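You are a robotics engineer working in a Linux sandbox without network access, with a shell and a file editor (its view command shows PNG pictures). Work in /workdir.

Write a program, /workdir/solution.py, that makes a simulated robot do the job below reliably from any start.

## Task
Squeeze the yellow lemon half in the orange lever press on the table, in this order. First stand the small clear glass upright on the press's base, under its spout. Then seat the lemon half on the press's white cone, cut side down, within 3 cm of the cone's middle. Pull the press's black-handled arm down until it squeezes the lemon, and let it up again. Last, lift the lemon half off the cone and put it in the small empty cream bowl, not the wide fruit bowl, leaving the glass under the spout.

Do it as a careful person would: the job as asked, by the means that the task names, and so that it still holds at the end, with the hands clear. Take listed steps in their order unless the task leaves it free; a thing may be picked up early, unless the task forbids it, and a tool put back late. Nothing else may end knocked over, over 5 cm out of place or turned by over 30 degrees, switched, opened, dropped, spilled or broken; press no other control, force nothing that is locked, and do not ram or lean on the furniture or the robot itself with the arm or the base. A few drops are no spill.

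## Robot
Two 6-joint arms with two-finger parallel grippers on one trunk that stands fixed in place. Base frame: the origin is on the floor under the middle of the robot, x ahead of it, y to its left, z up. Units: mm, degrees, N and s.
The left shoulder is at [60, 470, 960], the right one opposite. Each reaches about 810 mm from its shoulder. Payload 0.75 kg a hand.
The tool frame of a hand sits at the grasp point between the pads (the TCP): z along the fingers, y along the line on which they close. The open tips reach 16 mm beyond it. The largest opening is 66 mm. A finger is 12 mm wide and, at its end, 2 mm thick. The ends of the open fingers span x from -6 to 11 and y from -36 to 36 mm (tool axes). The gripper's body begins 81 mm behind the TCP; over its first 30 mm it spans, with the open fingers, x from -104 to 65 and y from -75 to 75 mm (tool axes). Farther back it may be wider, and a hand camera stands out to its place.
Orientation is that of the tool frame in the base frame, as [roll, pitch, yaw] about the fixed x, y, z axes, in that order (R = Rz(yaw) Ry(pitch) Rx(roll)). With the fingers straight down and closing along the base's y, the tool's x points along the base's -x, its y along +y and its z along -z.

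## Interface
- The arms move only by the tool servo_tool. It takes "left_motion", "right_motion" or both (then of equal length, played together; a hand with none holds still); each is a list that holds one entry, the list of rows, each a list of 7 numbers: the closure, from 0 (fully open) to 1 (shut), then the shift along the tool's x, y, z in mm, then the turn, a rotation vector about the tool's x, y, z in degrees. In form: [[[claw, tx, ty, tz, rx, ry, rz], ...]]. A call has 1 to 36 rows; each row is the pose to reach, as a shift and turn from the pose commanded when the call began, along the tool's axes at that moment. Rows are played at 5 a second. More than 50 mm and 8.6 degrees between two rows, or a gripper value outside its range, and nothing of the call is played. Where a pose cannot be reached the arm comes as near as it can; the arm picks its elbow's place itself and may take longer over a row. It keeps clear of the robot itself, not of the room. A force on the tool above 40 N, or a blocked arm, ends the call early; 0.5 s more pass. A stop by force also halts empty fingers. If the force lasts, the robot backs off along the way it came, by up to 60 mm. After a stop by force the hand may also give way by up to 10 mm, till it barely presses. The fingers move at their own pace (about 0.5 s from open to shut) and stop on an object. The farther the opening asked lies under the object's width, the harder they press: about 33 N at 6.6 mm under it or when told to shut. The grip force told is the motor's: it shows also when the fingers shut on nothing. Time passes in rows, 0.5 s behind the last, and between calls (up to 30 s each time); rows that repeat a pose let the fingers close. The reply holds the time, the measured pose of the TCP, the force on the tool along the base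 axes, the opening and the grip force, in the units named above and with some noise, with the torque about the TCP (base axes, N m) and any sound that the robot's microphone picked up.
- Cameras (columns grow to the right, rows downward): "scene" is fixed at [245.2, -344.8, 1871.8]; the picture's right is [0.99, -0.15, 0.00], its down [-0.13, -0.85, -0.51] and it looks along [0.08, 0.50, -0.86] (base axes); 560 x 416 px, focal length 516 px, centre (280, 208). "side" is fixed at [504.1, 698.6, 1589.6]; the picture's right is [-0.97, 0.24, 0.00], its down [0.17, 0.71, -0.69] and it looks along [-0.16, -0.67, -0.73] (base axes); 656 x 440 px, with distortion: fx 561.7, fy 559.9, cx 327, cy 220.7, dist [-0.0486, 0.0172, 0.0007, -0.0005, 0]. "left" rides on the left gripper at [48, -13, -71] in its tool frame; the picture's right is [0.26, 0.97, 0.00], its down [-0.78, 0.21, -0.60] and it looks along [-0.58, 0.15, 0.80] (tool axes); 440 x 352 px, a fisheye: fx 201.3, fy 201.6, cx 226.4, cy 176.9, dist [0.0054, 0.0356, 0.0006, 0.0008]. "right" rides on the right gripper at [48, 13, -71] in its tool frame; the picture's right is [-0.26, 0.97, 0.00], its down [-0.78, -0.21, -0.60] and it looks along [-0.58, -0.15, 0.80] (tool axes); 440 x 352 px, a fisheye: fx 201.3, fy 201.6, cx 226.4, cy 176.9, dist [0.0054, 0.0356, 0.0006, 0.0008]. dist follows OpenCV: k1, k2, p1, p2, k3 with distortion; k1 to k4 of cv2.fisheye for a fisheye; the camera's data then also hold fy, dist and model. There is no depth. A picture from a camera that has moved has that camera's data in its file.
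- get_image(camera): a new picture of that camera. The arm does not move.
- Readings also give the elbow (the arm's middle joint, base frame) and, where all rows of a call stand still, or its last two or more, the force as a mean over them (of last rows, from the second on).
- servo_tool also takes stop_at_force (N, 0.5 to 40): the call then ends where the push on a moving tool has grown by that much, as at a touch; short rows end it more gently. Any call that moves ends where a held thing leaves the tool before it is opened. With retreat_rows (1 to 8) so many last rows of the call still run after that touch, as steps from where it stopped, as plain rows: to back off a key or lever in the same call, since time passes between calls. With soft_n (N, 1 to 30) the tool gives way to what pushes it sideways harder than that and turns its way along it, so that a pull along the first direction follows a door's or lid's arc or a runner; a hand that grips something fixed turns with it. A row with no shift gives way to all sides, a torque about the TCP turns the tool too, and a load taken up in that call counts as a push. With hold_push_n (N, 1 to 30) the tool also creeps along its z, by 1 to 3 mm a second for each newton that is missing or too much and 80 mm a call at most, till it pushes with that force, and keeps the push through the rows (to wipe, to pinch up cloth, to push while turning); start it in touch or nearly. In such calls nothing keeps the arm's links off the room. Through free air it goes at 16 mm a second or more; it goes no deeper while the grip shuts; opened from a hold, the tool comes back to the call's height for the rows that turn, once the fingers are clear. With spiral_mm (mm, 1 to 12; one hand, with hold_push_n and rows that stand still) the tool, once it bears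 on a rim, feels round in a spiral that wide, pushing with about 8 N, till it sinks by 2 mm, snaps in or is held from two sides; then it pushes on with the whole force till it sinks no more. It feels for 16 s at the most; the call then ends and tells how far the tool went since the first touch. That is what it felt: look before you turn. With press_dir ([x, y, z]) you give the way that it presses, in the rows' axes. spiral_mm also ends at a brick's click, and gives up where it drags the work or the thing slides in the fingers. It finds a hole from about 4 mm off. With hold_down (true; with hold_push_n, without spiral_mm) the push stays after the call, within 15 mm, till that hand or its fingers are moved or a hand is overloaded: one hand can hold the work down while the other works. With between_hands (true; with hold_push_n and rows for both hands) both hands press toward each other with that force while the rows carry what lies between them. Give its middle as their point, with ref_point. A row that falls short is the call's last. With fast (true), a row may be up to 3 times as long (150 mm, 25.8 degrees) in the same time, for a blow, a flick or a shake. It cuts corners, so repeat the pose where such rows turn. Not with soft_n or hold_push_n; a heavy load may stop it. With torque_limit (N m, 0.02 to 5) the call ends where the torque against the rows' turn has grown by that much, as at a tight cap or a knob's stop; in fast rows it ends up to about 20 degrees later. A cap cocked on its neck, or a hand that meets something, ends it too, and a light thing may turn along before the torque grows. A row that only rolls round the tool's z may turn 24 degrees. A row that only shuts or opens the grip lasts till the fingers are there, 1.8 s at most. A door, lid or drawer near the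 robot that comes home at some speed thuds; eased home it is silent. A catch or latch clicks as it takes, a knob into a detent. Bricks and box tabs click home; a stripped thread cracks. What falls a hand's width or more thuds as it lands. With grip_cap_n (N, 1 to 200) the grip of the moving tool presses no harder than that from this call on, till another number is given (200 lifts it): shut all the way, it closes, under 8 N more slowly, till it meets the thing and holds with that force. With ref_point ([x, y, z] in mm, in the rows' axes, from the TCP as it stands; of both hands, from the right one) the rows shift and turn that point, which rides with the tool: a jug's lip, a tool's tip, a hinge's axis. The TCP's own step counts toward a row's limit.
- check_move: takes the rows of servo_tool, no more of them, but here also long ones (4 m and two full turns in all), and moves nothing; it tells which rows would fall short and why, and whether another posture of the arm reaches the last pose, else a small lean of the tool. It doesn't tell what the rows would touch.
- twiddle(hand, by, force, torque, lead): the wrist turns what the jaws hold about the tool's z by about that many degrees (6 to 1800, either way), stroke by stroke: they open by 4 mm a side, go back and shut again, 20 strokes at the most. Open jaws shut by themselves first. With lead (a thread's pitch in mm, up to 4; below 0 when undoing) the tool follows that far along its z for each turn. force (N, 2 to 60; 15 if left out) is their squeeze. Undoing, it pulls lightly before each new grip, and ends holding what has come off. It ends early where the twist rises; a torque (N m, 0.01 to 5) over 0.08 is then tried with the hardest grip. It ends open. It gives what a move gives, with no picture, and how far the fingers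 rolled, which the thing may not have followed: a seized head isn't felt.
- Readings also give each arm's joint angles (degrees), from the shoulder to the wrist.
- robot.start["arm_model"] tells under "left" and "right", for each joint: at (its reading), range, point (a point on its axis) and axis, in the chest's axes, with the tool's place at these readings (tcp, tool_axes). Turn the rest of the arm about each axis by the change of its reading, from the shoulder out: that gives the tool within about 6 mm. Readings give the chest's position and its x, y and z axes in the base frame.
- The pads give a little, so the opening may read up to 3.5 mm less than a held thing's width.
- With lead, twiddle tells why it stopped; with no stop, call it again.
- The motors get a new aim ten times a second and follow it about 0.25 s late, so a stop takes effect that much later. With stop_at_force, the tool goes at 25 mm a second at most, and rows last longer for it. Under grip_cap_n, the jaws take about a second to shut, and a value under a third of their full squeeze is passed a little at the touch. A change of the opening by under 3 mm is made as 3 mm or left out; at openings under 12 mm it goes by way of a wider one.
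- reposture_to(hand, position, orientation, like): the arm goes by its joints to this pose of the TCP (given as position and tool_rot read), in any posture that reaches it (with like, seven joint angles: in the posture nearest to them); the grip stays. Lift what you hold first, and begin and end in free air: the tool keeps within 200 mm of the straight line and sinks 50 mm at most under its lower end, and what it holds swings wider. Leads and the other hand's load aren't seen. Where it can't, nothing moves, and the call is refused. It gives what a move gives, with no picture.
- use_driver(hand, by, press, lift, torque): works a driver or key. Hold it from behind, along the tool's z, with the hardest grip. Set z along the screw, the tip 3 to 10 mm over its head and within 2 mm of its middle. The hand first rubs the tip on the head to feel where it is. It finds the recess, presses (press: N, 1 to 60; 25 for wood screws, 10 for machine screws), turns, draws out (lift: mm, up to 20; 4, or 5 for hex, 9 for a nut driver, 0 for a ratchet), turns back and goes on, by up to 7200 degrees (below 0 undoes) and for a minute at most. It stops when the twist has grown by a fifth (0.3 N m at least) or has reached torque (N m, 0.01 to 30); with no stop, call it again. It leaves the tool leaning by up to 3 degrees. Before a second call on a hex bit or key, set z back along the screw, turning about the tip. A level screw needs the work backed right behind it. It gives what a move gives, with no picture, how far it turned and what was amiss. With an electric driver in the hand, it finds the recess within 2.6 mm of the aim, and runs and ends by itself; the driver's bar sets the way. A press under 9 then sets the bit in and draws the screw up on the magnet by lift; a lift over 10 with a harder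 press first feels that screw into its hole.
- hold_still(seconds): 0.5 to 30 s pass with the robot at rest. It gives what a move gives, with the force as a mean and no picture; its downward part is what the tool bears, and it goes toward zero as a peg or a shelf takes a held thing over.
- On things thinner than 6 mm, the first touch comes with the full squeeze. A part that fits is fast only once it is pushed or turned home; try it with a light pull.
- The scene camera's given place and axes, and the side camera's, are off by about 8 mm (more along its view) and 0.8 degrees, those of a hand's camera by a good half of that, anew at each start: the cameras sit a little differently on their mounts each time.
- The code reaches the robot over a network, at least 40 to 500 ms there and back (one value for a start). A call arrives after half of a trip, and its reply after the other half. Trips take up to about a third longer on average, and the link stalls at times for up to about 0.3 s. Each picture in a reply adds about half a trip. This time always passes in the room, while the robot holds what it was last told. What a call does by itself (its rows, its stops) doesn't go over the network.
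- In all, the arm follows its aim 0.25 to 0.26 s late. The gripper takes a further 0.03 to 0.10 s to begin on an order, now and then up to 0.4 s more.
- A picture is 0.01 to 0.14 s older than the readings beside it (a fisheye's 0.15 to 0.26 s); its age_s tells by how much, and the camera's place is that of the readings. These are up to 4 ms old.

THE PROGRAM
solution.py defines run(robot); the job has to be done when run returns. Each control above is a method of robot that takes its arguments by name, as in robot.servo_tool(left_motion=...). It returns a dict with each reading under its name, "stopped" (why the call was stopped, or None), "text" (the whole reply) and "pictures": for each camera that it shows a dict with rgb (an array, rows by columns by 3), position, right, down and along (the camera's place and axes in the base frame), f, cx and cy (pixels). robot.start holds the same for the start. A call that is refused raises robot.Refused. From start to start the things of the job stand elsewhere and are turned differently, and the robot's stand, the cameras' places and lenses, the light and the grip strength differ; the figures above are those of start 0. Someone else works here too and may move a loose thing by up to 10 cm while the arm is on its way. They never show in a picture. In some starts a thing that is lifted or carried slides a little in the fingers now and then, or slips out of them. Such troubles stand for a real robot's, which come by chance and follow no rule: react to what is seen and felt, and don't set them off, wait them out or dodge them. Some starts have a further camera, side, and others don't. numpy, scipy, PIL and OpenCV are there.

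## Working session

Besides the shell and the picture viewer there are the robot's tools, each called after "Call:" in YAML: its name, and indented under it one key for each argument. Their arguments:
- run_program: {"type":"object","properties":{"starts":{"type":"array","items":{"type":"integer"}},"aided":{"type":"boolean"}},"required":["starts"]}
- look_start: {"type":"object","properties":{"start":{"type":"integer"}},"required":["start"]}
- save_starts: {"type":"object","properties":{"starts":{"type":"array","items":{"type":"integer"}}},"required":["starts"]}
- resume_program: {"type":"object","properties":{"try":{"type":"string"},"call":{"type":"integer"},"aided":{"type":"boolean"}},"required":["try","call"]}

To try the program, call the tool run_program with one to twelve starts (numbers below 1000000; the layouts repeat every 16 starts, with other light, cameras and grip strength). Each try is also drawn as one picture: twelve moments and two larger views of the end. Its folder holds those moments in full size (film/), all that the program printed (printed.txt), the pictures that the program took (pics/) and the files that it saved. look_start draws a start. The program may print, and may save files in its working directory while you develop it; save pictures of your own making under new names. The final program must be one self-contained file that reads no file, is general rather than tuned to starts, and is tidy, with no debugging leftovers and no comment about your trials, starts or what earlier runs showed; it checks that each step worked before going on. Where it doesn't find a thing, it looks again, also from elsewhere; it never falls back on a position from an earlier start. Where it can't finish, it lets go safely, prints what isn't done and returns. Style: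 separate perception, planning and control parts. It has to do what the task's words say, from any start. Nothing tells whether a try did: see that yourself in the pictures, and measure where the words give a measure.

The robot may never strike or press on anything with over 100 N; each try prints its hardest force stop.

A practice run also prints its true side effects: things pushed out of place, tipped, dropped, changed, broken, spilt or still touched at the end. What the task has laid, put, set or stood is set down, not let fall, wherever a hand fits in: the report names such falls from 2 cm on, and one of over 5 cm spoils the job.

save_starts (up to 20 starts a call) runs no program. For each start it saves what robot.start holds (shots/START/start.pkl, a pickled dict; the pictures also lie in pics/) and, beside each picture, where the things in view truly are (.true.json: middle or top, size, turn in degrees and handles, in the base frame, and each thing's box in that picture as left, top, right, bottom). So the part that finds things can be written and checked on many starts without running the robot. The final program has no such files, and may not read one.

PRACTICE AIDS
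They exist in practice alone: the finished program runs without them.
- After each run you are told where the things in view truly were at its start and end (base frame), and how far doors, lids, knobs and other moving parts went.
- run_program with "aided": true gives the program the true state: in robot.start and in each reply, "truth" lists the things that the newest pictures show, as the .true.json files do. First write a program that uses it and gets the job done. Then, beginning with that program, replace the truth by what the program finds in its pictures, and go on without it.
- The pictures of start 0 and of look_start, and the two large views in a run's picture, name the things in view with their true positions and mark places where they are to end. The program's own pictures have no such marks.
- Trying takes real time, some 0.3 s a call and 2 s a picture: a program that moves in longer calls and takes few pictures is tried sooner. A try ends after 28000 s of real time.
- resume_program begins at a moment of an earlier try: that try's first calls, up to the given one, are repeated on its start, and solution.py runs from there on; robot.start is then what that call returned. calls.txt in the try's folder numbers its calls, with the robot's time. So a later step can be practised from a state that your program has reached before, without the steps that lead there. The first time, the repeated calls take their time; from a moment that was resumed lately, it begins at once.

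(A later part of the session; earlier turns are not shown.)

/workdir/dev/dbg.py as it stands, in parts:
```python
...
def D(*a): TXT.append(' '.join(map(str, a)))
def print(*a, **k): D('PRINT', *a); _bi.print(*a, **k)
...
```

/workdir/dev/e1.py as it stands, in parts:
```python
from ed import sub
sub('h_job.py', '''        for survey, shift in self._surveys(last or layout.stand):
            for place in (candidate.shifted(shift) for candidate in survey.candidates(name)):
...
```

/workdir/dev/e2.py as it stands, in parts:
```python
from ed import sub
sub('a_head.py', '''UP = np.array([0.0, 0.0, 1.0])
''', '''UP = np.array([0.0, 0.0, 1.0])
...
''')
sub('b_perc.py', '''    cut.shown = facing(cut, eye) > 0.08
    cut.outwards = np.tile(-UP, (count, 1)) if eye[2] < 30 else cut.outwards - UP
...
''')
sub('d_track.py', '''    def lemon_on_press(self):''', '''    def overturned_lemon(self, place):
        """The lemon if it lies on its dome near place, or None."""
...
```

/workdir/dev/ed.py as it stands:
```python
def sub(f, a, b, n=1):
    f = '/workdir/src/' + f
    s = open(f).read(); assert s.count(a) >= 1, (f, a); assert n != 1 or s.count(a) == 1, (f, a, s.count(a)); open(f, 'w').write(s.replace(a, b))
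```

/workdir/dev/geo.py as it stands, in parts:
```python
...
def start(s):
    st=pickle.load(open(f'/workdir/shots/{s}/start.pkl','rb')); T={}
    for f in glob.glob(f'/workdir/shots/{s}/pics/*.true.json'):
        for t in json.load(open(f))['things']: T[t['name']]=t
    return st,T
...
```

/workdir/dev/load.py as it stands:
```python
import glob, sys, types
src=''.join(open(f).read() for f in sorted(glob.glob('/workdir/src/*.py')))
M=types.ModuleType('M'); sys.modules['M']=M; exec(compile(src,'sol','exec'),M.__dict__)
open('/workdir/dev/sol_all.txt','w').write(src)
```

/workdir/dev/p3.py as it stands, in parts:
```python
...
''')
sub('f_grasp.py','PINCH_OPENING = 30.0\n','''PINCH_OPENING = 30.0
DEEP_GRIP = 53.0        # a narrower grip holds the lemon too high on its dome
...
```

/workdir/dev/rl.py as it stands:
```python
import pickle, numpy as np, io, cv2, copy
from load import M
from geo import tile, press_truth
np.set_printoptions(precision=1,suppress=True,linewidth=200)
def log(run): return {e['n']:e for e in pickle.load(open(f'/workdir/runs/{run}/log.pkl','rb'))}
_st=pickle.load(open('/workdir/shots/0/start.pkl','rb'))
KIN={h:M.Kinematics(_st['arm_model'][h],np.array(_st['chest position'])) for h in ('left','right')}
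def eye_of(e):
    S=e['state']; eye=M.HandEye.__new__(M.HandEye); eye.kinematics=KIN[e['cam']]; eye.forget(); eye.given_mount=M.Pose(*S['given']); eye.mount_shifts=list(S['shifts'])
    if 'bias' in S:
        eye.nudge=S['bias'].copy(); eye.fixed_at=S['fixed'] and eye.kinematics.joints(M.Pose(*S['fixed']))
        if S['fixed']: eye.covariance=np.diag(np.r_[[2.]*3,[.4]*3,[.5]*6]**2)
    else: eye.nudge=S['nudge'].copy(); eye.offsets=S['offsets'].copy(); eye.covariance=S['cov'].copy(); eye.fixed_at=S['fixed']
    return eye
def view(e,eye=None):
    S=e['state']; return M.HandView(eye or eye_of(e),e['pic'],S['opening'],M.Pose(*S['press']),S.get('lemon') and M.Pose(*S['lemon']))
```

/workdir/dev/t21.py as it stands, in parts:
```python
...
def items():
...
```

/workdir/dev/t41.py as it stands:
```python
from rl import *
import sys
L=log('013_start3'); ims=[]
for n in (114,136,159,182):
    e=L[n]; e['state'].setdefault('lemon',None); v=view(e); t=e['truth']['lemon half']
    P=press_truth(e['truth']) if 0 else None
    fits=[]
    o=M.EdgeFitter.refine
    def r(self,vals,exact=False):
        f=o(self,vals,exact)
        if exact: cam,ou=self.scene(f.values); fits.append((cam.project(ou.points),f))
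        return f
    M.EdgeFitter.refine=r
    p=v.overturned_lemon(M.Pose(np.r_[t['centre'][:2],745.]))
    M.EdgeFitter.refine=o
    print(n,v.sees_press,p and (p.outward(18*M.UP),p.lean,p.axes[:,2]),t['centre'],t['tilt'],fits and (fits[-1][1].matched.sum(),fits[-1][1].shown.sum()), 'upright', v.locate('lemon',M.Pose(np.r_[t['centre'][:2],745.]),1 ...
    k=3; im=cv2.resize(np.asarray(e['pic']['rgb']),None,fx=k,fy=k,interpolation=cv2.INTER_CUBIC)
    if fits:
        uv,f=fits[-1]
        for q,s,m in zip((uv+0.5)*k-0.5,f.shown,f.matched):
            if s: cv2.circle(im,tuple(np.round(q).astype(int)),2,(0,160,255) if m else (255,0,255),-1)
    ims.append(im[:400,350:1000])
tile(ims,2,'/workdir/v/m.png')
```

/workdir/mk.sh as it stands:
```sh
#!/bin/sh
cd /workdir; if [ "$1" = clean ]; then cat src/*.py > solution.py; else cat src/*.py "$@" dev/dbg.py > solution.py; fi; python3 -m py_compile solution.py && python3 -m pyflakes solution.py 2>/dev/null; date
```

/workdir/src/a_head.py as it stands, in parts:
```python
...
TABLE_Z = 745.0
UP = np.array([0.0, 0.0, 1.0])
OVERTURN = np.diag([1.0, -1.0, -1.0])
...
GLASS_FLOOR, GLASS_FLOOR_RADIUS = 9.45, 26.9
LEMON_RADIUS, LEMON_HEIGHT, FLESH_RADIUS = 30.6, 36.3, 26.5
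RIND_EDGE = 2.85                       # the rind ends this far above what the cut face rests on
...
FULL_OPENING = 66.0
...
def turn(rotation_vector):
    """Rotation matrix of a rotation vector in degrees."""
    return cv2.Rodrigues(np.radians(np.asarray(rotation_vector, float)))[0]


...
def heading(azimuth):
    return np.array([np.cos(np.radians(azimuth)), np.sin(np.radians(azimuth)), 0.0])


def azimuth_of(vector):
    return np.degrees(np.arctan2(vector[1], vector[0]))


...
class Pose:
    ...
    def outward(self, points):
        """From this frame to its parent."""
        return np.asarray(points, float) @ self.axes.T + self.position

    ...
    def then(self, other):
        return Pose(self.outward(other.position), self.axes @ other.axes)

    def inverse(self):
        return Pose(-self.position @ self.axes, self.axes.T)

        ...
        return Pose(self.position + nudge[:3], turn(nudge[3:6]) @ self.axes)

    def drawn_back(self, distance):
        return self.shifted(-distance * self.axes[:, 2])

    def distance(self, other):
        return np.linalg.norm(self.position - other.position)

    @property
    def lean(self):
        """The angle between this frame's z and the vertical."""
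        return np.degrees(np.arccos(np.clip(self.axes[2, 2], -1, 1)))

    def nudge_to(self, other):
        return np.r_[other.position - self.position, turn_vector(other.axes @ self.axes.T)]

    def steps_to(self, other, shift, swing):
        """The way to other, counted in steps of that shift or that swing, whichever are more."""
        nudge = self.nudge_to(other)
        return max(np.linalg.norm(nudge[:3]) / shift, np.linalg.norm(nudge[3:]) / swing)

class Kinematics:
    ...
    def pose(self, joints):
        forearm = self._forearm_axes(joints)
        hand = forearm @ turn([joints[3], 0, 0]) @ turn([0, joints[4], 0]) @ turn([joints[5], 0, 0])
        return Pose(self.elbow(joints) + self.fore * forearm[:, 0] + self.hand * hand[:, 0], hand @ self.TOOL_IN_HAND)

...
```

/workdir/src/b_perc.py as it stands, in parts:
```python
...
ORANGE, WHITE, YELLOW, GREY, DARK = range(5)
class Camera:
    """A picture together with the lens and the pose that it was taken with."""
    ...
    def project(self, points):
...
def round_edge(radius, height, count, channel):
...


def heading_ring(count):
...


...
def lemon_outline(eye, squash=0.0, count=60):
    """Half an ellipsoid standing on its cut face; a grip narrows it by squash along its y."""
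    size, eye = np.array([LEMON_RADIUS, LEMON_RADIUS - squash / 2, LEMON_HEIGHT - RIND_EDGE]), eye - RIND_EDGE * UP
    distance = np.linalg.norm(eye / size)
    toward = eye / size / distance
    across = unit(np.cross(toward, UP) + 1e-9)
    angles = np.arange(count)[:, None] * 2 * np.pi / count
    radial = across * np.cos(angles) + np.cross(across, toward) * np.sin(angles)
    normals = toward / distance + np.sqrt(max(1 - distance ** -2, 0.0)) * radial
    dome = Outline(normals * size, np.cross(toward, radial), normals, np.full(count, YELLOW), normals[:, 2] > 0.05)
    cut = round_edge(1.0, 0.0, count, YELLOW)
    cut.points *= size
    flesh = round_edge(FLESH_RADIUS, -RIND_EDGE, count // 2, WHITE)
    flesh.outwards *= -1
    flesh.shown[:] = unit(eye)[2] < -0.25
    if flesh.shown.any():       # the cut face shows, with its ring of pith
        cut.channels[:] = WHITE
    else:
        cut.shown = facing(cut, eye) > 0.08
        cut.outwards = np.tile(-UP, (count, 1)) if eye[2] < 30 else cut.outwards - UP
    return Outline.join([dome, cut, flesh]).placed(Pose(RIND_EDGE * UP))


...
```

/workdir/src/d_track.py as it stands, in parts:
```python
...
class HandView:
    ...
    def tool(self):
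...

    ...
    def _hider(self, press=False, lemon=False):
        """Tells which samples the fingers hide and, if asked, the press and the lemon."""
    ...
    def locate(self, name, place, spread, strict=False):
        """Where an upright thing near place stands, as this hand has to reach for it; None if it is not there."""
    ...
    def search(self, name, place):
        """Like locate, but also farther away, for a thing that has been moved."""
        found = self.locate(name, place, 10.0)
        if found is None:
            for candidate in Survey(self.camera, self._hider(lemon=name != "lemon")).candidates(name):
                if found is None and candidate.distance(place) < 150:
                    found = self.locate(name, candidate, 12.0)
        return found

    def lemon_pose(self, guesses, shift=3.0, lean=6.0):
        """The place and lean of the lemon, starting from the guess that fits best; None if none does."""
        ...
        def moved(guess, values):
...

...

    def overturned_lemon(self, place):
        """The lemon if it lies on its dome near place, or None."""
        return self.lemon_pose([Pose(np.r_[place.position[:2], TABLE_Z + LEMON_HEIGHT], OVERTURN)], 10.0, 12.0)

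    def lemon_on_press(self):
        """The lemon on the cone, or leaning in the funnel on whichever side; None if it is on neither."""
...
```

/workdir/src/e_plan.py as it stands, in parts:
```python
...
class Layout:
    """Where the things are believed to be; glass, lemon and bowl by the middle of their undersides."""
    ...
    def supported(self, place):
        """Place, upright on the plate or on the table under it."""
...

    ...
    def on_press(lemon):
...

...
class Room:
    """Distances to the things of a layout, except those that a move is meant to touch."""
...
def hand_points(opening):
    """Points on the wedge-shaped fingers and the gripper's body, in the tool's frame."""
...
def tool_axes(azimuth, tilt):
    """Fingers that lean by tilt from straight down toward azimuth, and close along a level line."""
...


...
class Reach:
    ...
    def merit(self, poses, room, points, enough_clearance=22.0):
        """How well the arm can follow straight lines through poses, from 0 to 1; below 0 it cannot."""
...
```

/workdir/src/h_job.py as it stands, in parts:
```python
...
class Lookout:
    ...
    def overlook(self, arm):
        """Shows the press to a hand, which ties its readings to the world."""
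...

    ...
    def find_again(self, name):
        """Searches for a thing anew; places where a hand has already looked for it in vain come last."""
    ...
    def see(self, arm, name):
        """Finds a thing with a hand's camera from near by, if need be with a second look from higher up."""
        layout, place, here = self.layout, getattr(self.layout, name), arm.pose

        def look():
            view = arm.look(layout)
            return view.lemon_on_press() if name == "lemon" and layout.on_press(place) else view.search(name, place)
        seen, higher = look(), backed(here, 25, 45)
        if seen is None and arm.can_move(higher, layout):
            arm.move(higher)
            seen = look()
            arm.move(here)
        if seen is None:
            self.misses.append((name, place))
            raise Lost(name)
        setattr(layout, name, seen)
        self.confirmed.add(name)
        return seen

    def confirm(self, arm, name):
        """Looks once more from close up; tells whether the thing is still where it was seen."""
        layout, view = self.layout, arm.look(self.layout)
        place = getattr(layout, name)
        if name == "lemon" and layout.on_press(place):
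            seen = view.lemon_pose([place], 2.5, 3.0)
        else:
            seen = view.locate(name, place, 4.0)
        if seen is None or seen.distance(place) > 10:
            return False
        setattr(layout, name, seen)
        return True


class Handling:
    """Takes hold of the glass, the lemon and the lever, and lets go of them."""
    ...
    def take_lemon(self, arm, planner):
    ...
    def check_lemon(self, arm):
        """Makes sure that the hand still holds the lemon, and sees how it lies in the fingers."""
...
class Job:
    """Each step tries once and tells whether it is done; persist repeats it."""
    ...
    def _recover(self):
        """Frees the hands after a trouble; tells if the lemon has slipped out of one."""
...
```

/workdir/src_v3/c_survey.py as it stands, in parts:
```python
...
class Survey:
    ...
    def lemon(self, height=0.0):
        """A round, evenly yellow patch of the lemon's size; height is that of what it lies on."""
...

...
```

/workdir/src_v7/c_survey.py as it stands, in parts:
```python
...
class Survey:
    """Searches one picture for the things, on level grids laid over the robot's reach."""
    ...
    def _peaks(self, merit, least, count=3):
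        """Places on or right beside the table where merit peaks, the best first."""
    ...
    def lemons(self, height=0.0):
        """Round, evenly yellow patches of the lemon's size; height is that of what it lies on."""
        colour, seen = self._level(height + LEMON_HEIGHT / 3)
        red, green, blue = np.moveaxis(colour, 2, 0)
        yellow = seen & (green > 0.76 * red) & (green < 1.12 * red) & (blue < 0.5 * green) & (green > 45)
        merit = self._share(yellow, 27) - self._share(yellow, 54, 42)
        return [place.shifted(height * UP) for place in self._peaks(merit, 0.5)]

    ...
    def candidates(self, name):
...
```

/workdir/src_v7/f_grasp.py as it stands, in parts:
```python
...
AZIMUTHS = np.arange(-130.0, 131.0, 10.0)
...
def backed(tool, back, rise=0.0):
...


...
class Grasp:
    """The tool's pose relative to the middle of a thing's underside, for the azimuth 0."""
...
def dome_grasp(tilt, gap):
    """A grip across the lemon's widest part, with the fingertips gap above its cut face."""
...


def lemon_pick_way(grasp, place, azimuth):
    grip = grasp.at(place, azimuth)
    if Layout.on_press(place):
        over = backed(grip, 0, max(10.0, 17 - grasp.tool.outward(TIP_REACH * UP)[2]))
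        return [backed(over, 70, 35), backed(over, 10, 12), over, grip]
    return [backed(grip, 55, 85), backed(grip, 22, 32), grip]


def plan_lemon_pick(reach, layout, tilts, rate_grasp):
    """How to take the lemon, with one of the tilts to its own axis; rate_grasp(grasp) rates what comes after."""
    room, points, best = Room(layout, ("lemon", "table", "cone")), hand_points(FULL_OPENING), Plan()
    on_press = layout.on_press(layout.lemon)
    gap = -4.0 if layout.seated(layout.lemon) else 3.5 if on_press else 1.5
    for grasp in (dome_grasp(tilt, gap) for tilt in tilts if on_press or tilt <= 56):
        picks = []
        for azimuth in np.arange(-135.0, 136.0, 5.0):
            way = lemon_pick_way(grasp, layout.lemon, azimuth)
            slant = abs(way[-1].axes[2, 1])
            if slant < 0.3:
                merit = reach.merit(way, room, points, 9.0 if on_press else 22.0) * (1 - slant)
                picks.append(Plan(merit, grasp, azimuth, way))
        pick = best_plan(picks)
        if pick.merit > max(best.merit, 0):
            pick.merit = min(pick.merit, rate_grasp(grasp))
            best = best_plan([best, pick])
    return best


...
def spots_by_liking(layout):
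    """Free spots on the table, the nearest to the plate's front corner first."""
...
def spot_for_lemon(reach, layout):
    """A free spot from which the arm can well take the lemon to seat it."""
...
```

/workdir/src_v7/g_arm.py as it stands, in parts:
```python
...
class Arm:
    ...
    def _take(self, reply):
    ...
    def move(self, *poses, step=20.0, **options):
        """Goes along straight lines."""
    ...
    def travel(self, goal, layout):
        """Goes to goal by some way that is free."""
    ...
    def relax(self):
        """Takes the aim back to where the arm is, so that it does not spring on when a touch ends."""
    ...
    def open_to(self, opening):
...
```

View /workdir/v/m.png

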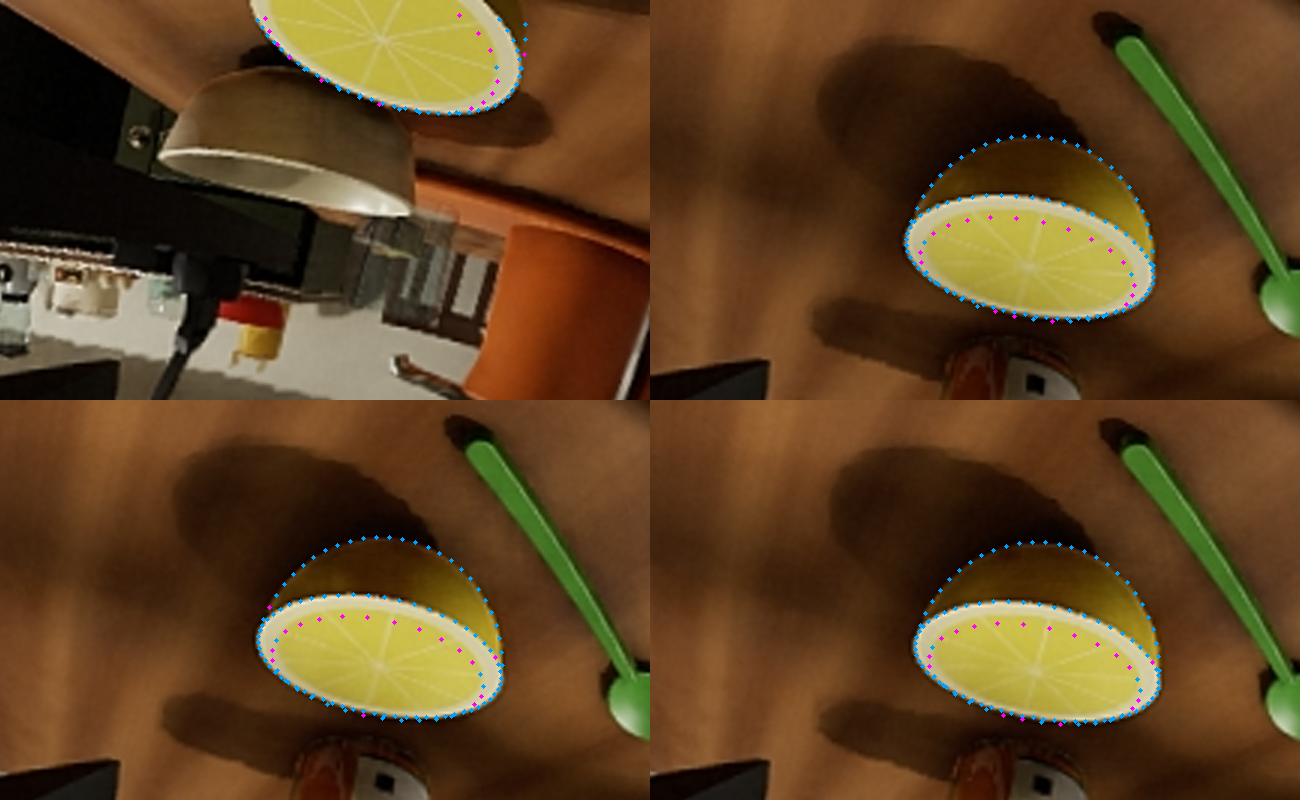

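```bash
cd /workdir/dev; cat > e3.py <<'EOF'
from ed import sub
sub('a_head.py', "30.6, 36.3, 26.5", "30.6, 36.3, 27.3")
sub('b_perc.py', "round_edge(FLESH_RADIUS, -RIND_EDGE, count // 2, WHITE)", "round_edge(FLESH_RADIUS, 0.0, count // 2, WHITE)")
sub('c_survey.py', "(blue < 0.5 * green)", "(blue < 0.58 * green)")
EOF
PYTHONPATH=. python3 e3.py; python3 t41.py; cat > t42.py <<'EOF'
from rl import *
for run,ns in (('013_start3',(111,118,119)),('014_start7',None)):
    L=log(run)
    for n,e in L.items():
        if e['kind']=='pic' and e['cam'] in('scene','side') and e['truth']['lemon half']['tilt']>90 and (ns is None or n in ns):
            s=M.Survey(M.Camera(e['pic'])); print(run,n,e['cam'],e['truth']['lemon half']['centre'],e['truth']['lemon half']['tilt'],[p.position for p in s.lemons()])
EOF
python3 t42.py | head -20
```

```text
114 True (array([415.7, 463.9, 758.9]), np.float64(167.94614214916496), array([ 0.1, -0.2, -1. ])) [429.0, 457.0, 763.0] 168 (np.int64(46), np.int64(61)) upright None
136 False (array([417.3, 457.1, 756.1]), np.float64(167.72138047562254), array([ 0.1, -0.2, -1. ])) [429.0, 457.0, 763.0] 168 (np.int64(90), np.int64(117)) upright None
159 False (array([417.2, 456.4, 756.7]), np.float64(167.78321181023185), array([ 0.1, -0.2, -1. ])) [429.0, 457.0, 763.0] 168 (np.int64(88), np.int64(117)) upright None
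182 False (array([417.2, 456.1, 756.6]), np.float64(167.72408997486056), array([ 0.1, -0.2, -1. ])) [429.0, 457.0, 763.0] 168 (np.int64(89), np.int64(117)) upright None
013_start3 111 scene [429.0, 457.0, 763.0] 168 [array([420., 475., 745.])]
013_start3 118 scene [429.0, 457.0, 763.0] 168 [array([420., 475., 745.])]
013_start3 119 side [429.0, 457.0, 763.0] 168 [array([420., 472., 745.])]
014_start7 65 scene [314.0, 438.0, 764.0] 155 []
014_start7 66 side [314.0, 438.0, 764.0] 155 [array([318., 442., 745.])]
014_start7 84 scene [314.0, 438.0, 764.0] 155 []
014_start7 85 side [314.0, 438.0, 764.0] 155 [array([318., 442., 745.])]
014_start7 103 scene [314.0, 438.0, 764.0] 155 []
014_start7 104 side [314.0, 438.0, 764.0] 155 [array([318., 442., 745.])]
```

```bash
cd /workdir/dev; cat > t43.py <<'EOF'
from rl import *
a=cv2.imread('../v/m.png')[:400,650:]
e=log('014_start7')[65]; im=np.asarray(e['pic']['rgb']); c=M.Camera(e['pic']); u,v=c.project(np.array([314.,438,764])).astype(int)
print(u,v); b=cv2.resize(im[max(v-40,0):v+40,max(u-50,0):u+50],None,fx=5,fy=5,interpolation=cv2.INTER_CUBIC)[...,::-1]
cv2.imwrite('../v/m.png',np.hstack([a,cv2.resize(b,(500,400))]))
EOF
python3 t43.py
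```

```text
309 147
```

View /workdir/v/m.png

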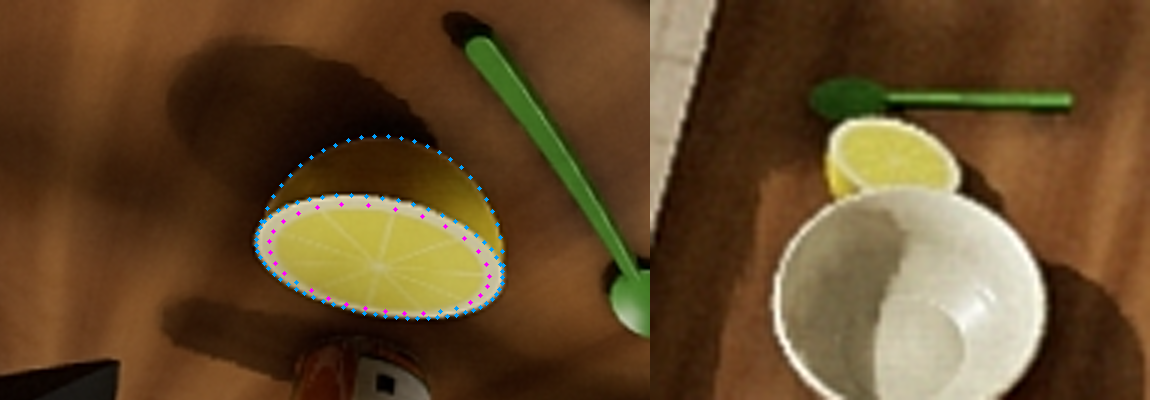

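```bash
cd /workdir/dev; cat > e3.py <<'EOF'
from ed import sub
sub('a_head.py', "30.6, 36.3, 27.3", "30.6, 36.3, 26.2")
sub('b_perc.py', "round_edge(FLESH_RADIUS, 0.0, count // 2, WHITE)", "round_edge(FLESH_RADIUS, -0.6, count // 2, WHITE)")
sub('c_survey.py', "self._peaks(merit, 0.5)]", "self._peaks(merit, 0.35)]")
EOF
PYTHONPATH=. python3 e3.py; python3 t41.py; python3 t42.py | head; cat > t44.py <<'EOF'
from rl import *
import glob
for s in list(range(16))+list(range(100,130)):
    st=pickle.load(open(f'/workdir/shots/{s}/start.pkl','rb'))
    for c in ('scene','side'):
        if c in st['pictures']:
            r=M.Survey(M.Camera(st['pictures'][c])).lemons()
            if len(r)!=1: print(s,c,[p.position for p in r])
EOF
python3 t44.py
```

```text
114 True (array([415.7, 463.7, 758.8]), np.float64(167.71900809612458), array([ 0.1, -0.2, -1. ])) [429.0, 457.0, 763.0] 168 (np.int64(54), np.int64(60)) upright None
136 False (array([417.2, 457.2, 755.9]), np.float64(167.89665033536244), array([ 0.1, -0.2, -1. ])) [429.0, 457.0, 763.0] 168 (np.int64(110), np.int64(117)) upright None
159 False (array([417.1, 456.6, 756.5]), np.float64(167.9452440053697), array([ 0.1, -0.2, -1. ])) [429.0, 457.0, 763.0] 168 (np.int64(108), np.int64(117)) upright None
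182 False (array([417.1, 456.3, 756.3]), np.float64(167.93848629384314), array([ 0.1, -0.2, -1. ])) [429.0, 457.0, 763.0] 168 (np.int64(109), np.int64(117)) upright None
013_start3 111 scene [429.0, 457.0, 763.0] 168 [array([420., 475., 745.])]
013_start3 118 scene [429.0, 457.0, 763.0] 168 [array([420., 475., 745.])]
013_start3 119 side [429.0, 457.0, 763.0] 168 [array([420., 472., 745.])]
014_start7 65 scene [314.0, 438.0, 764.0] 155 [array([297., 457., 745.])]
014_start7 66 side [314.0, 438.0, 764.0] 155 [array([318., 442., 745.]), array([ 357., -128.,  745.])]
014_start7 84 scene [314.0, 438.0, 764.0] 155 [array([297., 457., 745.])]
014_start7 85 side [314.0, 438.0, 764.0] 155 [array([318., 442., 745.]), array([ 357., -128.,  745.])]
014_start7 103 scene [314.0, 438.0, 764.0] 155 [array([294., 466., 745.])]
014_start7 104 side [314.0, 438.0, 764.0] 155 [array([318., 442., 745.]), array([ 357., -128.,  745.])]
0 side [array([267., -74., 745.]), array([ 339., -233.,  745.])]
1 side [array([285., -41., 745.]), array([ 384., -188.,  745.])]
7 scene [array([279.,  46., 745.]), array([621., 493., 745.])]
7 side [array([288.,  46., 745.]), array([ 357., -128.,  745.])]
9 side [array([315.,  28., 745.]), array([ 417., -224.,  745.])]
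10 side [array([315.,  31., 745.]), array([ 390., -176.,  745.])]
11 side [array([ 402., -236.,  745.]), array([411., -50., 745.])]
12 side [array([375., -26., 745.]), array([705., 406., 745.])]
13 side [array([282.,  16., 745.]), array([ 411., -194.,  745.])]
14 side [array([291., 121., 745.]), array([399., -86., 745.])]
103 side [array([282.,  40., 745.]), array([ 339., -143.,  745.])]
104 scene [array([330., -23., 745.]), array([ 405., -161.,  745.])]
104 side [array([345., -53., 745.]), array([ 414., -200.,  745.])]
105 scene [array([291.,  40., 745.]), array([657., 385., 745.])]
105 side [array([315.,  22., 745.]), array([ 414., -221.,  745.])]
109 side [array([264.,  25., 745.]), array([ 393., -182.,  745.])]
110 side [array([297., 136., 745.]), array([408., -77., 745.])]
112 side [array([288., -65., 745.]), array([ 354., -224.,  745.])]
114 side [array([279.,  16., 745.]), array([ 396., -182.,  745.])]
115 side [array([279.,  25., 745.]), array([ 396., -173.,  745.])]
116 side [array([300., -86., 745.]), array([ 339., -227.,  745.])]
117 side [array([ 279., -191.,  745.]), array([ 402., -233.,  745.])]
118 side [array([ 279., -185.,  745.]), array([234., 250., 745.])]
119 side [array([294.,  61., 745.]), array([ 357., -101.,  745.])]
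120 side [array([333., -41., 745.]), array([ 399., -176.,  745.])]
121 side [array([315.,  19., 745.]), array([ 411., -224.,  745.])]
123 side [array([405., -23., 745.]), array([ 396., -212.,  745.])]
124 side [array([354., -38., 745.]), array([ 393., -239.,  745.])]
125 side [array([273.,  25., 745.]), array([ 399., -191.,  745.])]
126 side [array([303., 142., 745.]), array([417., -68., 745.])]
127 side [array([285.,  91., 745.]), array([ 414., -182.,  745.])]
128 side [array([273., -50., 745.]), array([ 342., -221.,  745.])]
129 side [array([300., -29., 745.]), array([ 402., -155.,  745.])]
```

```bash
cd /workdir/dev; sed -i 's/(blue < 0.58 \* green)/(blue < 0.5 * green)/' ../src/c_survey.py; python3 t42.py | head; python3 t44.py
```

```text
013_start3 111 scene [429.0, 457.0, 763.0] 168 [array([420., 475., 745.])]
013_start3 118 scene [429.0, 457.0, 763.0] 168 [array([420., 475., 745.])]
013_start3 119 side [429.0, 457.0, 763.0] 168 [array([423., 463., 745.])]
014_start7 65 scene [314.0, 438.0, 764.0] 155 [array([297., 454., 745.])]
014_start7 66 side [314.0, 438.0, 764.0] 155 [array([315., 442., 745.])]
014_start7 84 scene [314.0, 438.0, 764.0] 155 [array([297., 454., 745.])]
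014_start7 85 side [314.0, 438.0, 764.0] 155 [array([315., 442., 745.])]
014_start7 103 scene [314.0, 438.0, 764.0] 155 [array([297., 454., 745.])]
014_start7 104 side [314.0, 438.0, 764.0] 155 [array([315., 442., 745.])]
110 side [array([297., 136., 745.]), array([411., -77., 745.])]
```

```bash
cd /workdir/dev; cat > e4.py <<'EOF'
from ed import sub
sub('a_head.py', '''    def nudge_to(self, other):''', '''    @property
    def overturned(self):
        return self.axes[2, 2] < 0

    def nudge_to(self, other):''')
sub('f_grasp.py', '''def lemon_pick_way(grasp, place, azimuth):
    grip = grasp.at(place, azimuth)
''', '''def face_grasp(tilt):
    """A grip across the cut edge of a lemon that lies on its dome."""
    axes = OVERTURN @ tool_axes(0, tilt)
    return Grasp(Pose((RIND_EDGE + 2) * UP - axes @ [1.5, 0.0, 3.0], axes))


def lemon_pick_way(grasp, place, azimuth):
    grip = grasp.at(place, azimuth)
    if place.overturned:
        return [backed(grip, 75, 70), backed(grip, 36, 10), grip]
''')
sub('f_grasp.py', '''    for grasp in (dome_grasp(tilt, gap) for tilt in tilts if on_press or tilt <= 56):
        picks = []
''', '''    for tilt in (tilt for tilt in tilts if on_press or tilt <= 56):
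        grasp, picks = face_grasp(tilt) if layout.lemon.overturned else dome_grasp(tilt, gap), []
''')
sub('d_track.py', '''    def overturned_lemon(self, place):
        """The lemon if it lies on its dome near place, or None."""
        return self.lemon_pose([Pose(np.r_[place.position[:2], TABLE_Z + LEMON_HEIGHT], OVERTURN)], 10.0, 12.0)
''', '''    def overturned_lemon(self, place):
        """The lemon if it lies on its dome near place, or None."""
        return self.lemon_pose([Pose(np.r_[place.position[:2], TABLE_Z + LEMON_HEIGHT], OVERTURN)], 10.0, 12.0)
''')
sub('d_track.py', '''        """Like locate, but also farther away, for a thing that has been moved."""
        found = self.locate(name, place, 10.0)
        if found is None:
            for candidate in Survey(self.camera, self._hider(lemon=name != "lemon")).candidates(name):
                if found is None and candidate.distance(place) < 150:
                    found = self.locate(name, candidate, 12.0)
        return found
''', '''        """Like locate, but also farther away, for a thing that has been moved or, as to the lemon, overturned."""
        def around(place, spread):
            return name == "lemon" and self._overturned_lemon(place) or self.locate(name, place, spread)
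        found = around(place, 10.0)
        if found is None:
            for candidate in Survey(self.camera, self._hider(lemon=name != "lemon")).candidates(name):
                if found is None and candidate.distance(place) < 150:
                    found = around(candidate, 12.0)
        return found
''')
sub('d_track.py', "def overturned_lemon(", "def _overturned_lemon(")
sub('h_job.py', '''        layout, place, here = self.layout, getattr(self.layout, name), arm.pose

        def look():
            view = arm.look(layout)
            return view.lemon_on_press() if name == "lemon" and layout.on_press(place) else view.search(name, place)
''', '''        layout, place, here = self.layout, getattr(self.layout, name), arm.pose

        def look():
            view = arm.look(layout)
            if name == "lemon" and layout.on_press(place):
                return view.lemon_on_press()
            return view.search(name, layout.supported(place))
''')
sub('h_job.py', '''        if name == "lemon" and layout.on_press(place):
            seen = view.lemon_pose([place], 2.5, 3.0)''', '''        if name == "lemon" and (layout.on_press(place) or place.overturned):
            seen = view.lemon_pose([place], 2.5, 3.0)''')
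EOF
PYTHONPATH=. python3 e4.py; sed -i 's/overturned_lemon/_overturned_lemon/' t41.py
cat > res.py <<'EOF'
import pickle
def resumed(robot, chain, s):
    """A Job in the state after the given calls (chain of (run, last call))."""
    st = pickle.load(open(f'/workdir/shots/{s}/start.pkl', 'rb'))
    L = [e for run, call in chain for e in pickle.load(open(f'/workdir/runs/{run}/log.pkl', 'rb')) if e['n'] <= call]
    robot.start = st; job = Job(robot)
    for arm in job.arms:
        side = arm.side
        for e in L:
            if e['kind'] == 'move' and side + '_motion' in e['args']:
                row = e['args'][side + '_motion'][0][-1]; arm.aim = arm.aim.then(Pose(np.array(row[1:4]), turn(row[4:]))); arm.closure = row[0]
                q = arm.joints; arm._take(e['read']); arm.sense = np.where(abs(arm.joints - q) > 0.1, np.sign(arm.joints - q), arm.sense)
                if e['read']['stopped']: arm.aim = arm.read
            elif 'state' in e and e['cam'] == side:
                S = e['state']; arm.eye.mount_shifts = list(S['shifts'])
                if 'nudge' in S: arm.eye.nudge, arm.eye.offsets, arm.eye.covariance, arm.eye.fixed_at = S['nudge'].copy(), S['offsets'].copy(), S['cov'].copy(), S['fixed']
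    job.layout = job.lookout.layout = Layout(Pose(*S['press'])); job.handling = Handling(job.lookout)
    job.layout.glass = job.layout.stand
    return job
EOF
cat > x20.py <<'EOF'
def run(robot):
    job = resumed(robot, [('013_start3', 107)], 3); arm, layout, H = job.left, job.layout, job.handling
    job.lookout.overlook(arm); layout.bowl = None; job.lookout.confirmed.clear()
    job.lookout.find_again('bowl'); job.lookout.find_again('lemon')
    planner = lambda: plan_lemon_pick(arm.reach, layout, (40, 28), lambda g: 1.0)
    for _ in range(3):
        try:
            H.take_lemon(arm, planner); break
        except Trouble as t: D('TR', t); job._recover()
    spot = spot_for_lemon(arm.reach, layout); D('spot', spot.position)
    az = azimuth_of(spot.position - arm.kinematics.shoulder); fw = heading(az)
    hub = arm.lemon.outward(RIND_EDGE * UP); axes = tool_axes(az, 35); D('hub', hub)
    def at(x, h): return Pose(spot.position + x * fw + h * UP - axes @ hub, axes)
    arm.travel(at(-40, 110), layout); H.check_lemon(arm)
    arm.move(at(-40, 45), step=10); H.check_lemon(arm)
    arm.grip(5)
    arm.move(at(-40, 25), step=4, touching=True); H.check_lemon(arm)
    for x in (-20, 0, 20, 40, 60):
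        arm.move(at(x, 25), step=4, touching=True)
        D('hub at', (arm.pose.outward(hub) - spot.position) @ np.c_[fw, np.cross(UP, fw), UP])
        view = arm.look(layout); now = view.tool.then(arm.lemon)
        g = [Pose(view.tool.outward(hub), np.eye(3)).then(Pose(np.zeros(3), turn(a * np.cross(UP, fw)))).then(Pose(now.position - view.tool.outward(hub), now.axes)) for a in (0, 15, 30, 45)]
        seen = view.lemon_pose(g, 4.0, 10.0)
        if seen: arm.lemon = view.tool.inverse().then(seen); D('lean', seen.lean, 'hub', arm.lemon.outward(RIND_EDGE * UP))
    arm.relax(); arm.open_to(66); arm.move(backed(arm.pose, 50, 80)); arm.look(layout)
EOF
cd ..; ls shots | head -3; ./mk.sh dev/res.py dev/x20.py
```

```text
0
1
10
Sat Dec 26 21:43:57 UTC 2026
```

Call:
resume_program:
  try: "013_start3"
  call: 107
  aided: true

```text
start 3: the program crashed; ended at 311 s after 22 calls; force stops 0; side effects: baby spoon was pushed out of place; lemon half is still touched; picture: runs/020_start3/film.png
truly, at the start (base frame, mm): juice glass middle [430.0, 1.0, 790.0], turned 94.0 degrees; juice spout stand top [440.0, 128.0, 760.0], turned -92.0 degrees; lemon half middle [291.0, 23.0, 763.0], turned 55.0 degrees; citrus press middle [518.0, 126.0, 858.0], turned -92.0 degrees; citrus press arm middle [595.0, 123.0, 1098.0], turned to -0.0 degrees (shut 0.0, open 78.0); dessert bowl middle [376.0, 316.0, 771.0], turned -19.0 degrees; carrot baby food jar lid middle [380.0, 560.0, 808.0], turned -90.0 degrees; carrot baby food jar middle [380.0, 560.0, 778.0], turned -90.0 degrees; toddler spoon middle [380.0, 450.0, 748.0], turned 102.0 degrees
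truly, at the end (base frame, mm): juice glass middle [430.0, 132.0, 806.0], turned 105.0 degrees; juice spout stand top [440.0, 128.0, 760.0], turned -92.0 degrees; lemon half middle [313.0, 31.0, 837.0], turned -13.0 degrees; citrus press middle [518.0, 126.0, 858.0], turned -92.0 degrees; citrus press arm middle [595.0, 123.0, 1098.0], turned to -0.0 degrees (shut 0.0, open 78.0); dessert bowl middle [376.0, 316.0, 771.0], turned -19.0 degrees; letter block middle [380.0, -110.0, 765.0], turned 124.0 degrees; letter block middle [405.0, -175.0, 765.0], turned 107.0 degrees; reamer cone middle [557.0, 124.0, 914.0], slid to -0.0 (shut 0.0, open 4.0); letter block middle [380.0, -240.0, 765.0], turned 90.0 degrees; crayon middle [600.0, -170.0, 752.0], turned 90.0 degrees; citrus press cord middle [670.0, 140.0, 758.0]; place mat middle [660.0, -119.0, 746.0], its own corners [[793.0, -277.0, 746.0], [778.0, 41.0, 746.0], [535.0, 36.0, 746.0], [550.0, -282.0, 746.0]], 100% lying open; toddler spoon middle [381.0, 429.0, 748.0], turned 71.0 degrees
truly, parts that move: citrus press arm turns from 0 (shut) to 78 (open) degrees: -0 at the start, -0 to 63 on the way, -0 at the end; reamer cone slides from 0 (shut) to 4 (open) mm: -0 at the start, -0 to 4 on the way, -0 at the end; nook window sash slides from 0 (shut) to 470 (open) mm: -0 at the start, -0 to -0 on the way, -0 at the end
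cpu 12 calls 22
Traceback (most recent call last):
  File "solution.py", line 2186, in run
    try: _run(Spy(robot))
         ~~~~^^^^^^^^^^^^
  File "solution.py", line 2072, in run
    arm.move(at(-40, 45), step=10); H.check_lemon(arm)
    ~~~~~~~~^^^^^^^^^^^^^^^^^^^^^^
  File "solution.py", line 1406, in move
    self.follow([self.reach.joints(pose) for pose in straight_way([self.pose, *poses], step)[1:]], **options)
    ~~~~~~~~~~~^^^^^^^^^^^^^^^^^^^^^^^^^^^^^^^^^^^^^^^^^^^^^^^^^^^^^^^^^^^^^^^^^^^^^^^^^^^^^^^^^^^^^^^^^^^^^^
  File "solution.py", line 1397, in follow
    raise Trouble("a pose is out of reach")
<run_path>.Trouble: a pose is out of reach
```

```bash
cd /workdir; cut -c1-250 runs/020_start3/dbg.txt | head -70
```

```text
  #1 t=256.4 l _views.travel r12 p=[361.6, 262.2, 1038.3] F=[13.0, -6.4, 3.1] w=65.9 gf=0.0  
  #2 view press=True 106/119 new=[-8.9  9.4 -5.2  0.4  2.8  2.8] tool=[ 352.8  271.6 1032.9]
STEP find_again bowl
  #3 t=260.9 l park.travel r13 p=[299.7, 469.3, 1155.7] F=[1.3, -1.2, -9.0] w=65.9 gf=0.1  
  #4 picture scene
END find_again None press [549.9 130.4 745. ] glass [432.9 132.4 760.5] lemon None bowl [367.9 319.  745. ]
STEP find_again lemon
  #5 t=266.3 l _views.travel r13 p=[370.7, 251.7, 1043.0] F=[2.2, -0.6, 7.1] w=65.9 gf=0.0  
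  #6 view press=True 106/121 new=[ 0.3 -0.5  0.3  0.1  0.   0.1] tool=[ 362.5  261.1 1037.4]
     lemon_pose x1 1/55 None | true [429.0, 457.0, 763.0] tilt 168
     lemon_pose x24 22/99 None | true [429.0, 457.0, 763.0] tilt 168
  #7 t=274.6 l park.travel r13 p=[300.7, 467.0, 1158.5] F=[1.6, 1.1, -8.3] w=65.9 gf=0.0  
  #8 picture scene
END find_again None press [549.9 130.4 745. ] glass [432.9 132.4 760.5] lemon [419.9 475.  745. ] bowl [367.9 319.  745. ]
PLAN plan_lemon_pick 1.00 tilt 28 y 0 az 115
  #9 t=281.5 l _come_near.travel r20 p=[452.3, 425.1, 889.7] F=[3.1, -1.3, 5.9] w=65.9 gf=0.0  
  #10 t=282.9 l _come_near.travel r3 p=[455.5, 416.7, 850.0] F=[3.7, -0.6, 4.9] w=65.9 gf=0.0  
  #11 view press=False 0/0 new=[0. 0. 0. 0. 0. 0.] tool=[443.6 424.9 848.9]
     lemon_pose x1 110/117 held [-9.   9.1 82.7] lean f/l [-11.9  -0.8] vs cone f/l/u [ 355.4  -19.  -179.5] | true [429.0, 457.0, 763.0] tilt 168 err [-0.3 -1.6 -0.8]
TR the lemon lies otherwise than planned
PLAN plan_lemon_pick 0.94 tilt 152 y 0 az -135
  #12 t=286.0 l _come_near.travel r5 p=[483.3, 403.3, 853.1] F=[-16.5, 3.5, 0.2] w=65.9 gf=0.1  
  #13 view press=False 0/0 new=[0. 0. 0. 0. 0. 0.] tool=[471.5 410.3 851.8]
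     lemon_pose x1 107/117 held [-53.6  -1.2  90.9] lean f/l [-11.1   3.2] vs cone f/l/u [ 328.5 -138.6 -179.4] | true [429.0, 457.0, 763.0] tilt 168 err [-0.3 -0.8 -0.7]
  #14 t=288.9 l _come_near.move r7 p=[453.7, 429.8, 789.1] F=[5.4, -1.8, 5.8] w=65.9 gf=0.0  
  #15 view press=False 0/0 new=[0. 0. 0. 0. 0. 0.] tool=[440.9 436.9 787.7]
     lemon_pose x1 101/117 held [-34.3  -0.7  18.4] lean f/l [-11.3   3.3] vs cone f/l/u [ 330.2 -137.1 -179.4] | true [429.0, 457.0, 763.0] tilt 168 err [-1.3 -0.2 -0.7]
  #16 t=291.9 l take_lemon.move r7 p=[425.2, 457.1, 775.4] F=[14.9, -3.0, -7.8] w=65.9 gf=0.0  
  #17 t=294.1 l take_lemon.grip r6 p=[424.7, 457.2, 775.7] F=[6.3, -2.0, -2.0] w=55.8 gf=19.3  
  #18 t=296.2 l take_lemon.move r6 p=[422.5, 457.9, 801.9] F=[-1.2, -0.1, -9.1] w=55.8 gf=18.9  
  #19 view press=False 0/0 new=[0. 0. 0. 0. 0. 0.] tool=[410.3 463.4 800.9]
     lemon_pose x1 55/93 None | true [425.0, 456.0, 789.0] tilt 169
     lemon_pose x1 55/93 None | true [425.0, 456.0, 789.0] tilt 169
PLAN plan_lemon_pick 0.61 tilt 48 y 0 az -40
PLAN plan_lemon_pick 0.61 tilt 48 y 0 az -80
PLAN plan_lemon_pick 0.59 tilt 48 y 0 az -80
PLAN plan_lemon_pick 0.69 tilt 48 y 0 az -40
PLAN plan_lemon_pick 0.50 tilt 48 y 0 az -80
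PLAN plan_lemon_pick 0.79 tilt 48 y 0 az -80
spot [317.9  -2.  745. ]
hub [ 1.7 -1.9 -2.8]
  #20 t=303.3 l run.travel r22 p=[409.6, 252.1, 925.3] F=[13.7, -8.6, -1.0] w=55.8 gf=18.6  
  #21 t=310.0 l run.travel r29 p=[305.6, 23.0, 858.4] F=[-5.6, 12.2, 3.8] w=55.8 gf=18.5  
  #22 view press=True 26/26 new=[-1.1 -1.6 -0.1 -0.1  0.1 -0.2] tool=[304.1  33.8 849.9]
     lemon_pose x1 70/94 held [-0.8  0.9 -5.7] lean f/l [ 6.7 -1. ] vs cone f/l/u [ -33.1 -261.6 -104.4] | true [313.0, 32.0, 837.0] tilt 174 err [-2.9 -0.2  0.2]
Traceback (most recent call last):
  File "solution.py", line 2186, in run
    try: _run(Spy(robot))
         ~~~~^^^^^^^^^^^^
  File "solution.py", line 2072, in run
    arm.move(at(-40, 45), step=10); H.check_lemon(arm)
    ~~~~~~~~^^^^^^^^^^^^^^^^^^^^^^
  File "solution.py", line 1406, in move
    self.follow([self.reach.joints(pose) for pose in straight_way([self.pose, *poses], step)[1:]], **options)
    ~~~~~~~~~~~^^^^^^^^^^^^^^^^^^^^^^^^^^^^^^^^^^^^^^^^^^^^^^^^^^^^^^^^^^^^^^^^^^^^^^^^^^^^^^^^^^^^^^^^^^^^^^
  File "solution.py", line 1397, in follow
    raise Trouble("a pose is out of reach")
<run_path>.Trouble: a pose is out of reach
```

```bash
cd /workdir/dev; python3 - <<'EOF'
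s=open('x20.py').read()
a=s.index("    spot = spot_for_lemon"); b=s.index("    arm.travel(at(-40, 110)")
s=s[:a]+'''    hub = arm.lemon.outward(RIND_EDGE * UP); D('hub', hub)
    room, points = Room(layout, ("lemon", "table")), np.r_[hand_points(FULL_OPENING), hub + 34 * heading_ring(12) @ tool_axes(0, 35)]
    best = -1, 0, 0
    for spot in spots_by_liking(layout)[:60:3]:
        for az in AZIMUTHS[::2]:
            fw = heading(az); axes = tool_axes(az, 35)
            m = arm.reach.merit([Pose(spot.position + x * fw + h * UP - axes @ hub, axes) for x, h in ((-40, 110), (-40, 25), (70, 25))], room, points)
            if m > best[0]: best = m, spot, az
        if best[0] > 0.8: break
    _, spot, az = best; D('spot', best[0], spot.position, az); fw = heading(az); axes = tool_axes(az, 35)
    def at(x, h): return Pose(spot.position + x * fw + h * UP - axes @ hub, axes)
'''+s[b:]
open('x20.py','w').write(s)
EOF
cd ..; ./mk.sh dev/res.py dev/x20.py
```

```text
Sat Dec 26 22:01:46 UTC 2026
```

Call:
resume_program:
  try: "013_start3"
  call: 107
  aided: true

```text
start 3: the program ran to its end; ended at 344 s after 42 calls; force stops 0; side effects: baby spoon was pushed out of place; picture: runs/021_start3/film.png
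truly, at the start (base frame, mm): juice glass middle [430.0, 1.0, 790.0], turned 94.0 degrees; juice spout stand top [440.0, 128.0, 760.0], turned -92.0 degrees; lemon half middle [291.0, 23.0, 763.0], turned 55.0 degrees; citrus press middle [518.0, 126.0, 858.0], turned -92.0 degrees; citrus press arm middle [595.0, 123.0, 1098.0], turned to -0.0 degrees (shut 0.0, open 78.0); dessert bowl middle [376.0, 316.0, 771.0], turned -19.0 degrees; carrot baby food jar lid middle [380.0, 560.0, 808.0], turned -90.0 degrees; carrot baby food jar middle [380.0, 560.0, 778.0], turned -90.0 degrees; toddler spoon middle [380.0, 450.0, 748.0], turned 102.0 degrees
truly, at the end (base frame, mm): juice glass middle [430.0, 132.0, 806.0], turned 105.0 degrees; juice spout stand top [440.0, 128.0, 760.0], turned -92.0 degrees; lemon half middle [415.0, -7.0, 763.0], turned 78.0 degrees; citrus press middle [518.0, 126.0, 858.0], turned -92.0 degrees; citrus press arm middle [595.0, 123.0, 1098.0], turned to -0.0 degrees (shut 0.0, open 78.0); dessert bowl middle [376.0, 316.0, 771.0], turned -19.0 degrees; letter block middle [380.0, -110.0, 765.0], turned 124.0 degrees; letter block middle [405.0, -175.0, 765.0], turned 107.0 degrees; reamer cone middle [557.0, 124.0, 914.0], slid to -0.0 (shut 0.0, open 4.0); letter block middle [380.0, -240.0, 765.0], turned 90.0 degrees; crayon middle [600.0, -170.0, 752.0], turned 90.0 degrees; place mat middle [660.0, -119.0, 746.0], its own corners [[793.0, -277.0, 746.0], [778.0, 41.0, 746.0], [535.0, 36.0, 746.0], [550.0, -282.0, 746.0]], 100% lying open; citrus press cord middle [670.0, 140.0, 758.0]; crayon middle [600.0, -249.0, 752.0], turned 90.0 degrees; citrus press plug middle [740.0, 180.0, 759.0], turned -91.0 degrees
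truly, parts that move: citrus press arm turns from 0 (shut) to 78 (open) degrees: -0 at the start, -0 to -0 on the way, -0 at the end; reamer cone slides from 0 (shut) to 4 (open) mm: -0 at the start, -0 to -0 on the way, -0 at the end
cpu 16 calls 42
```

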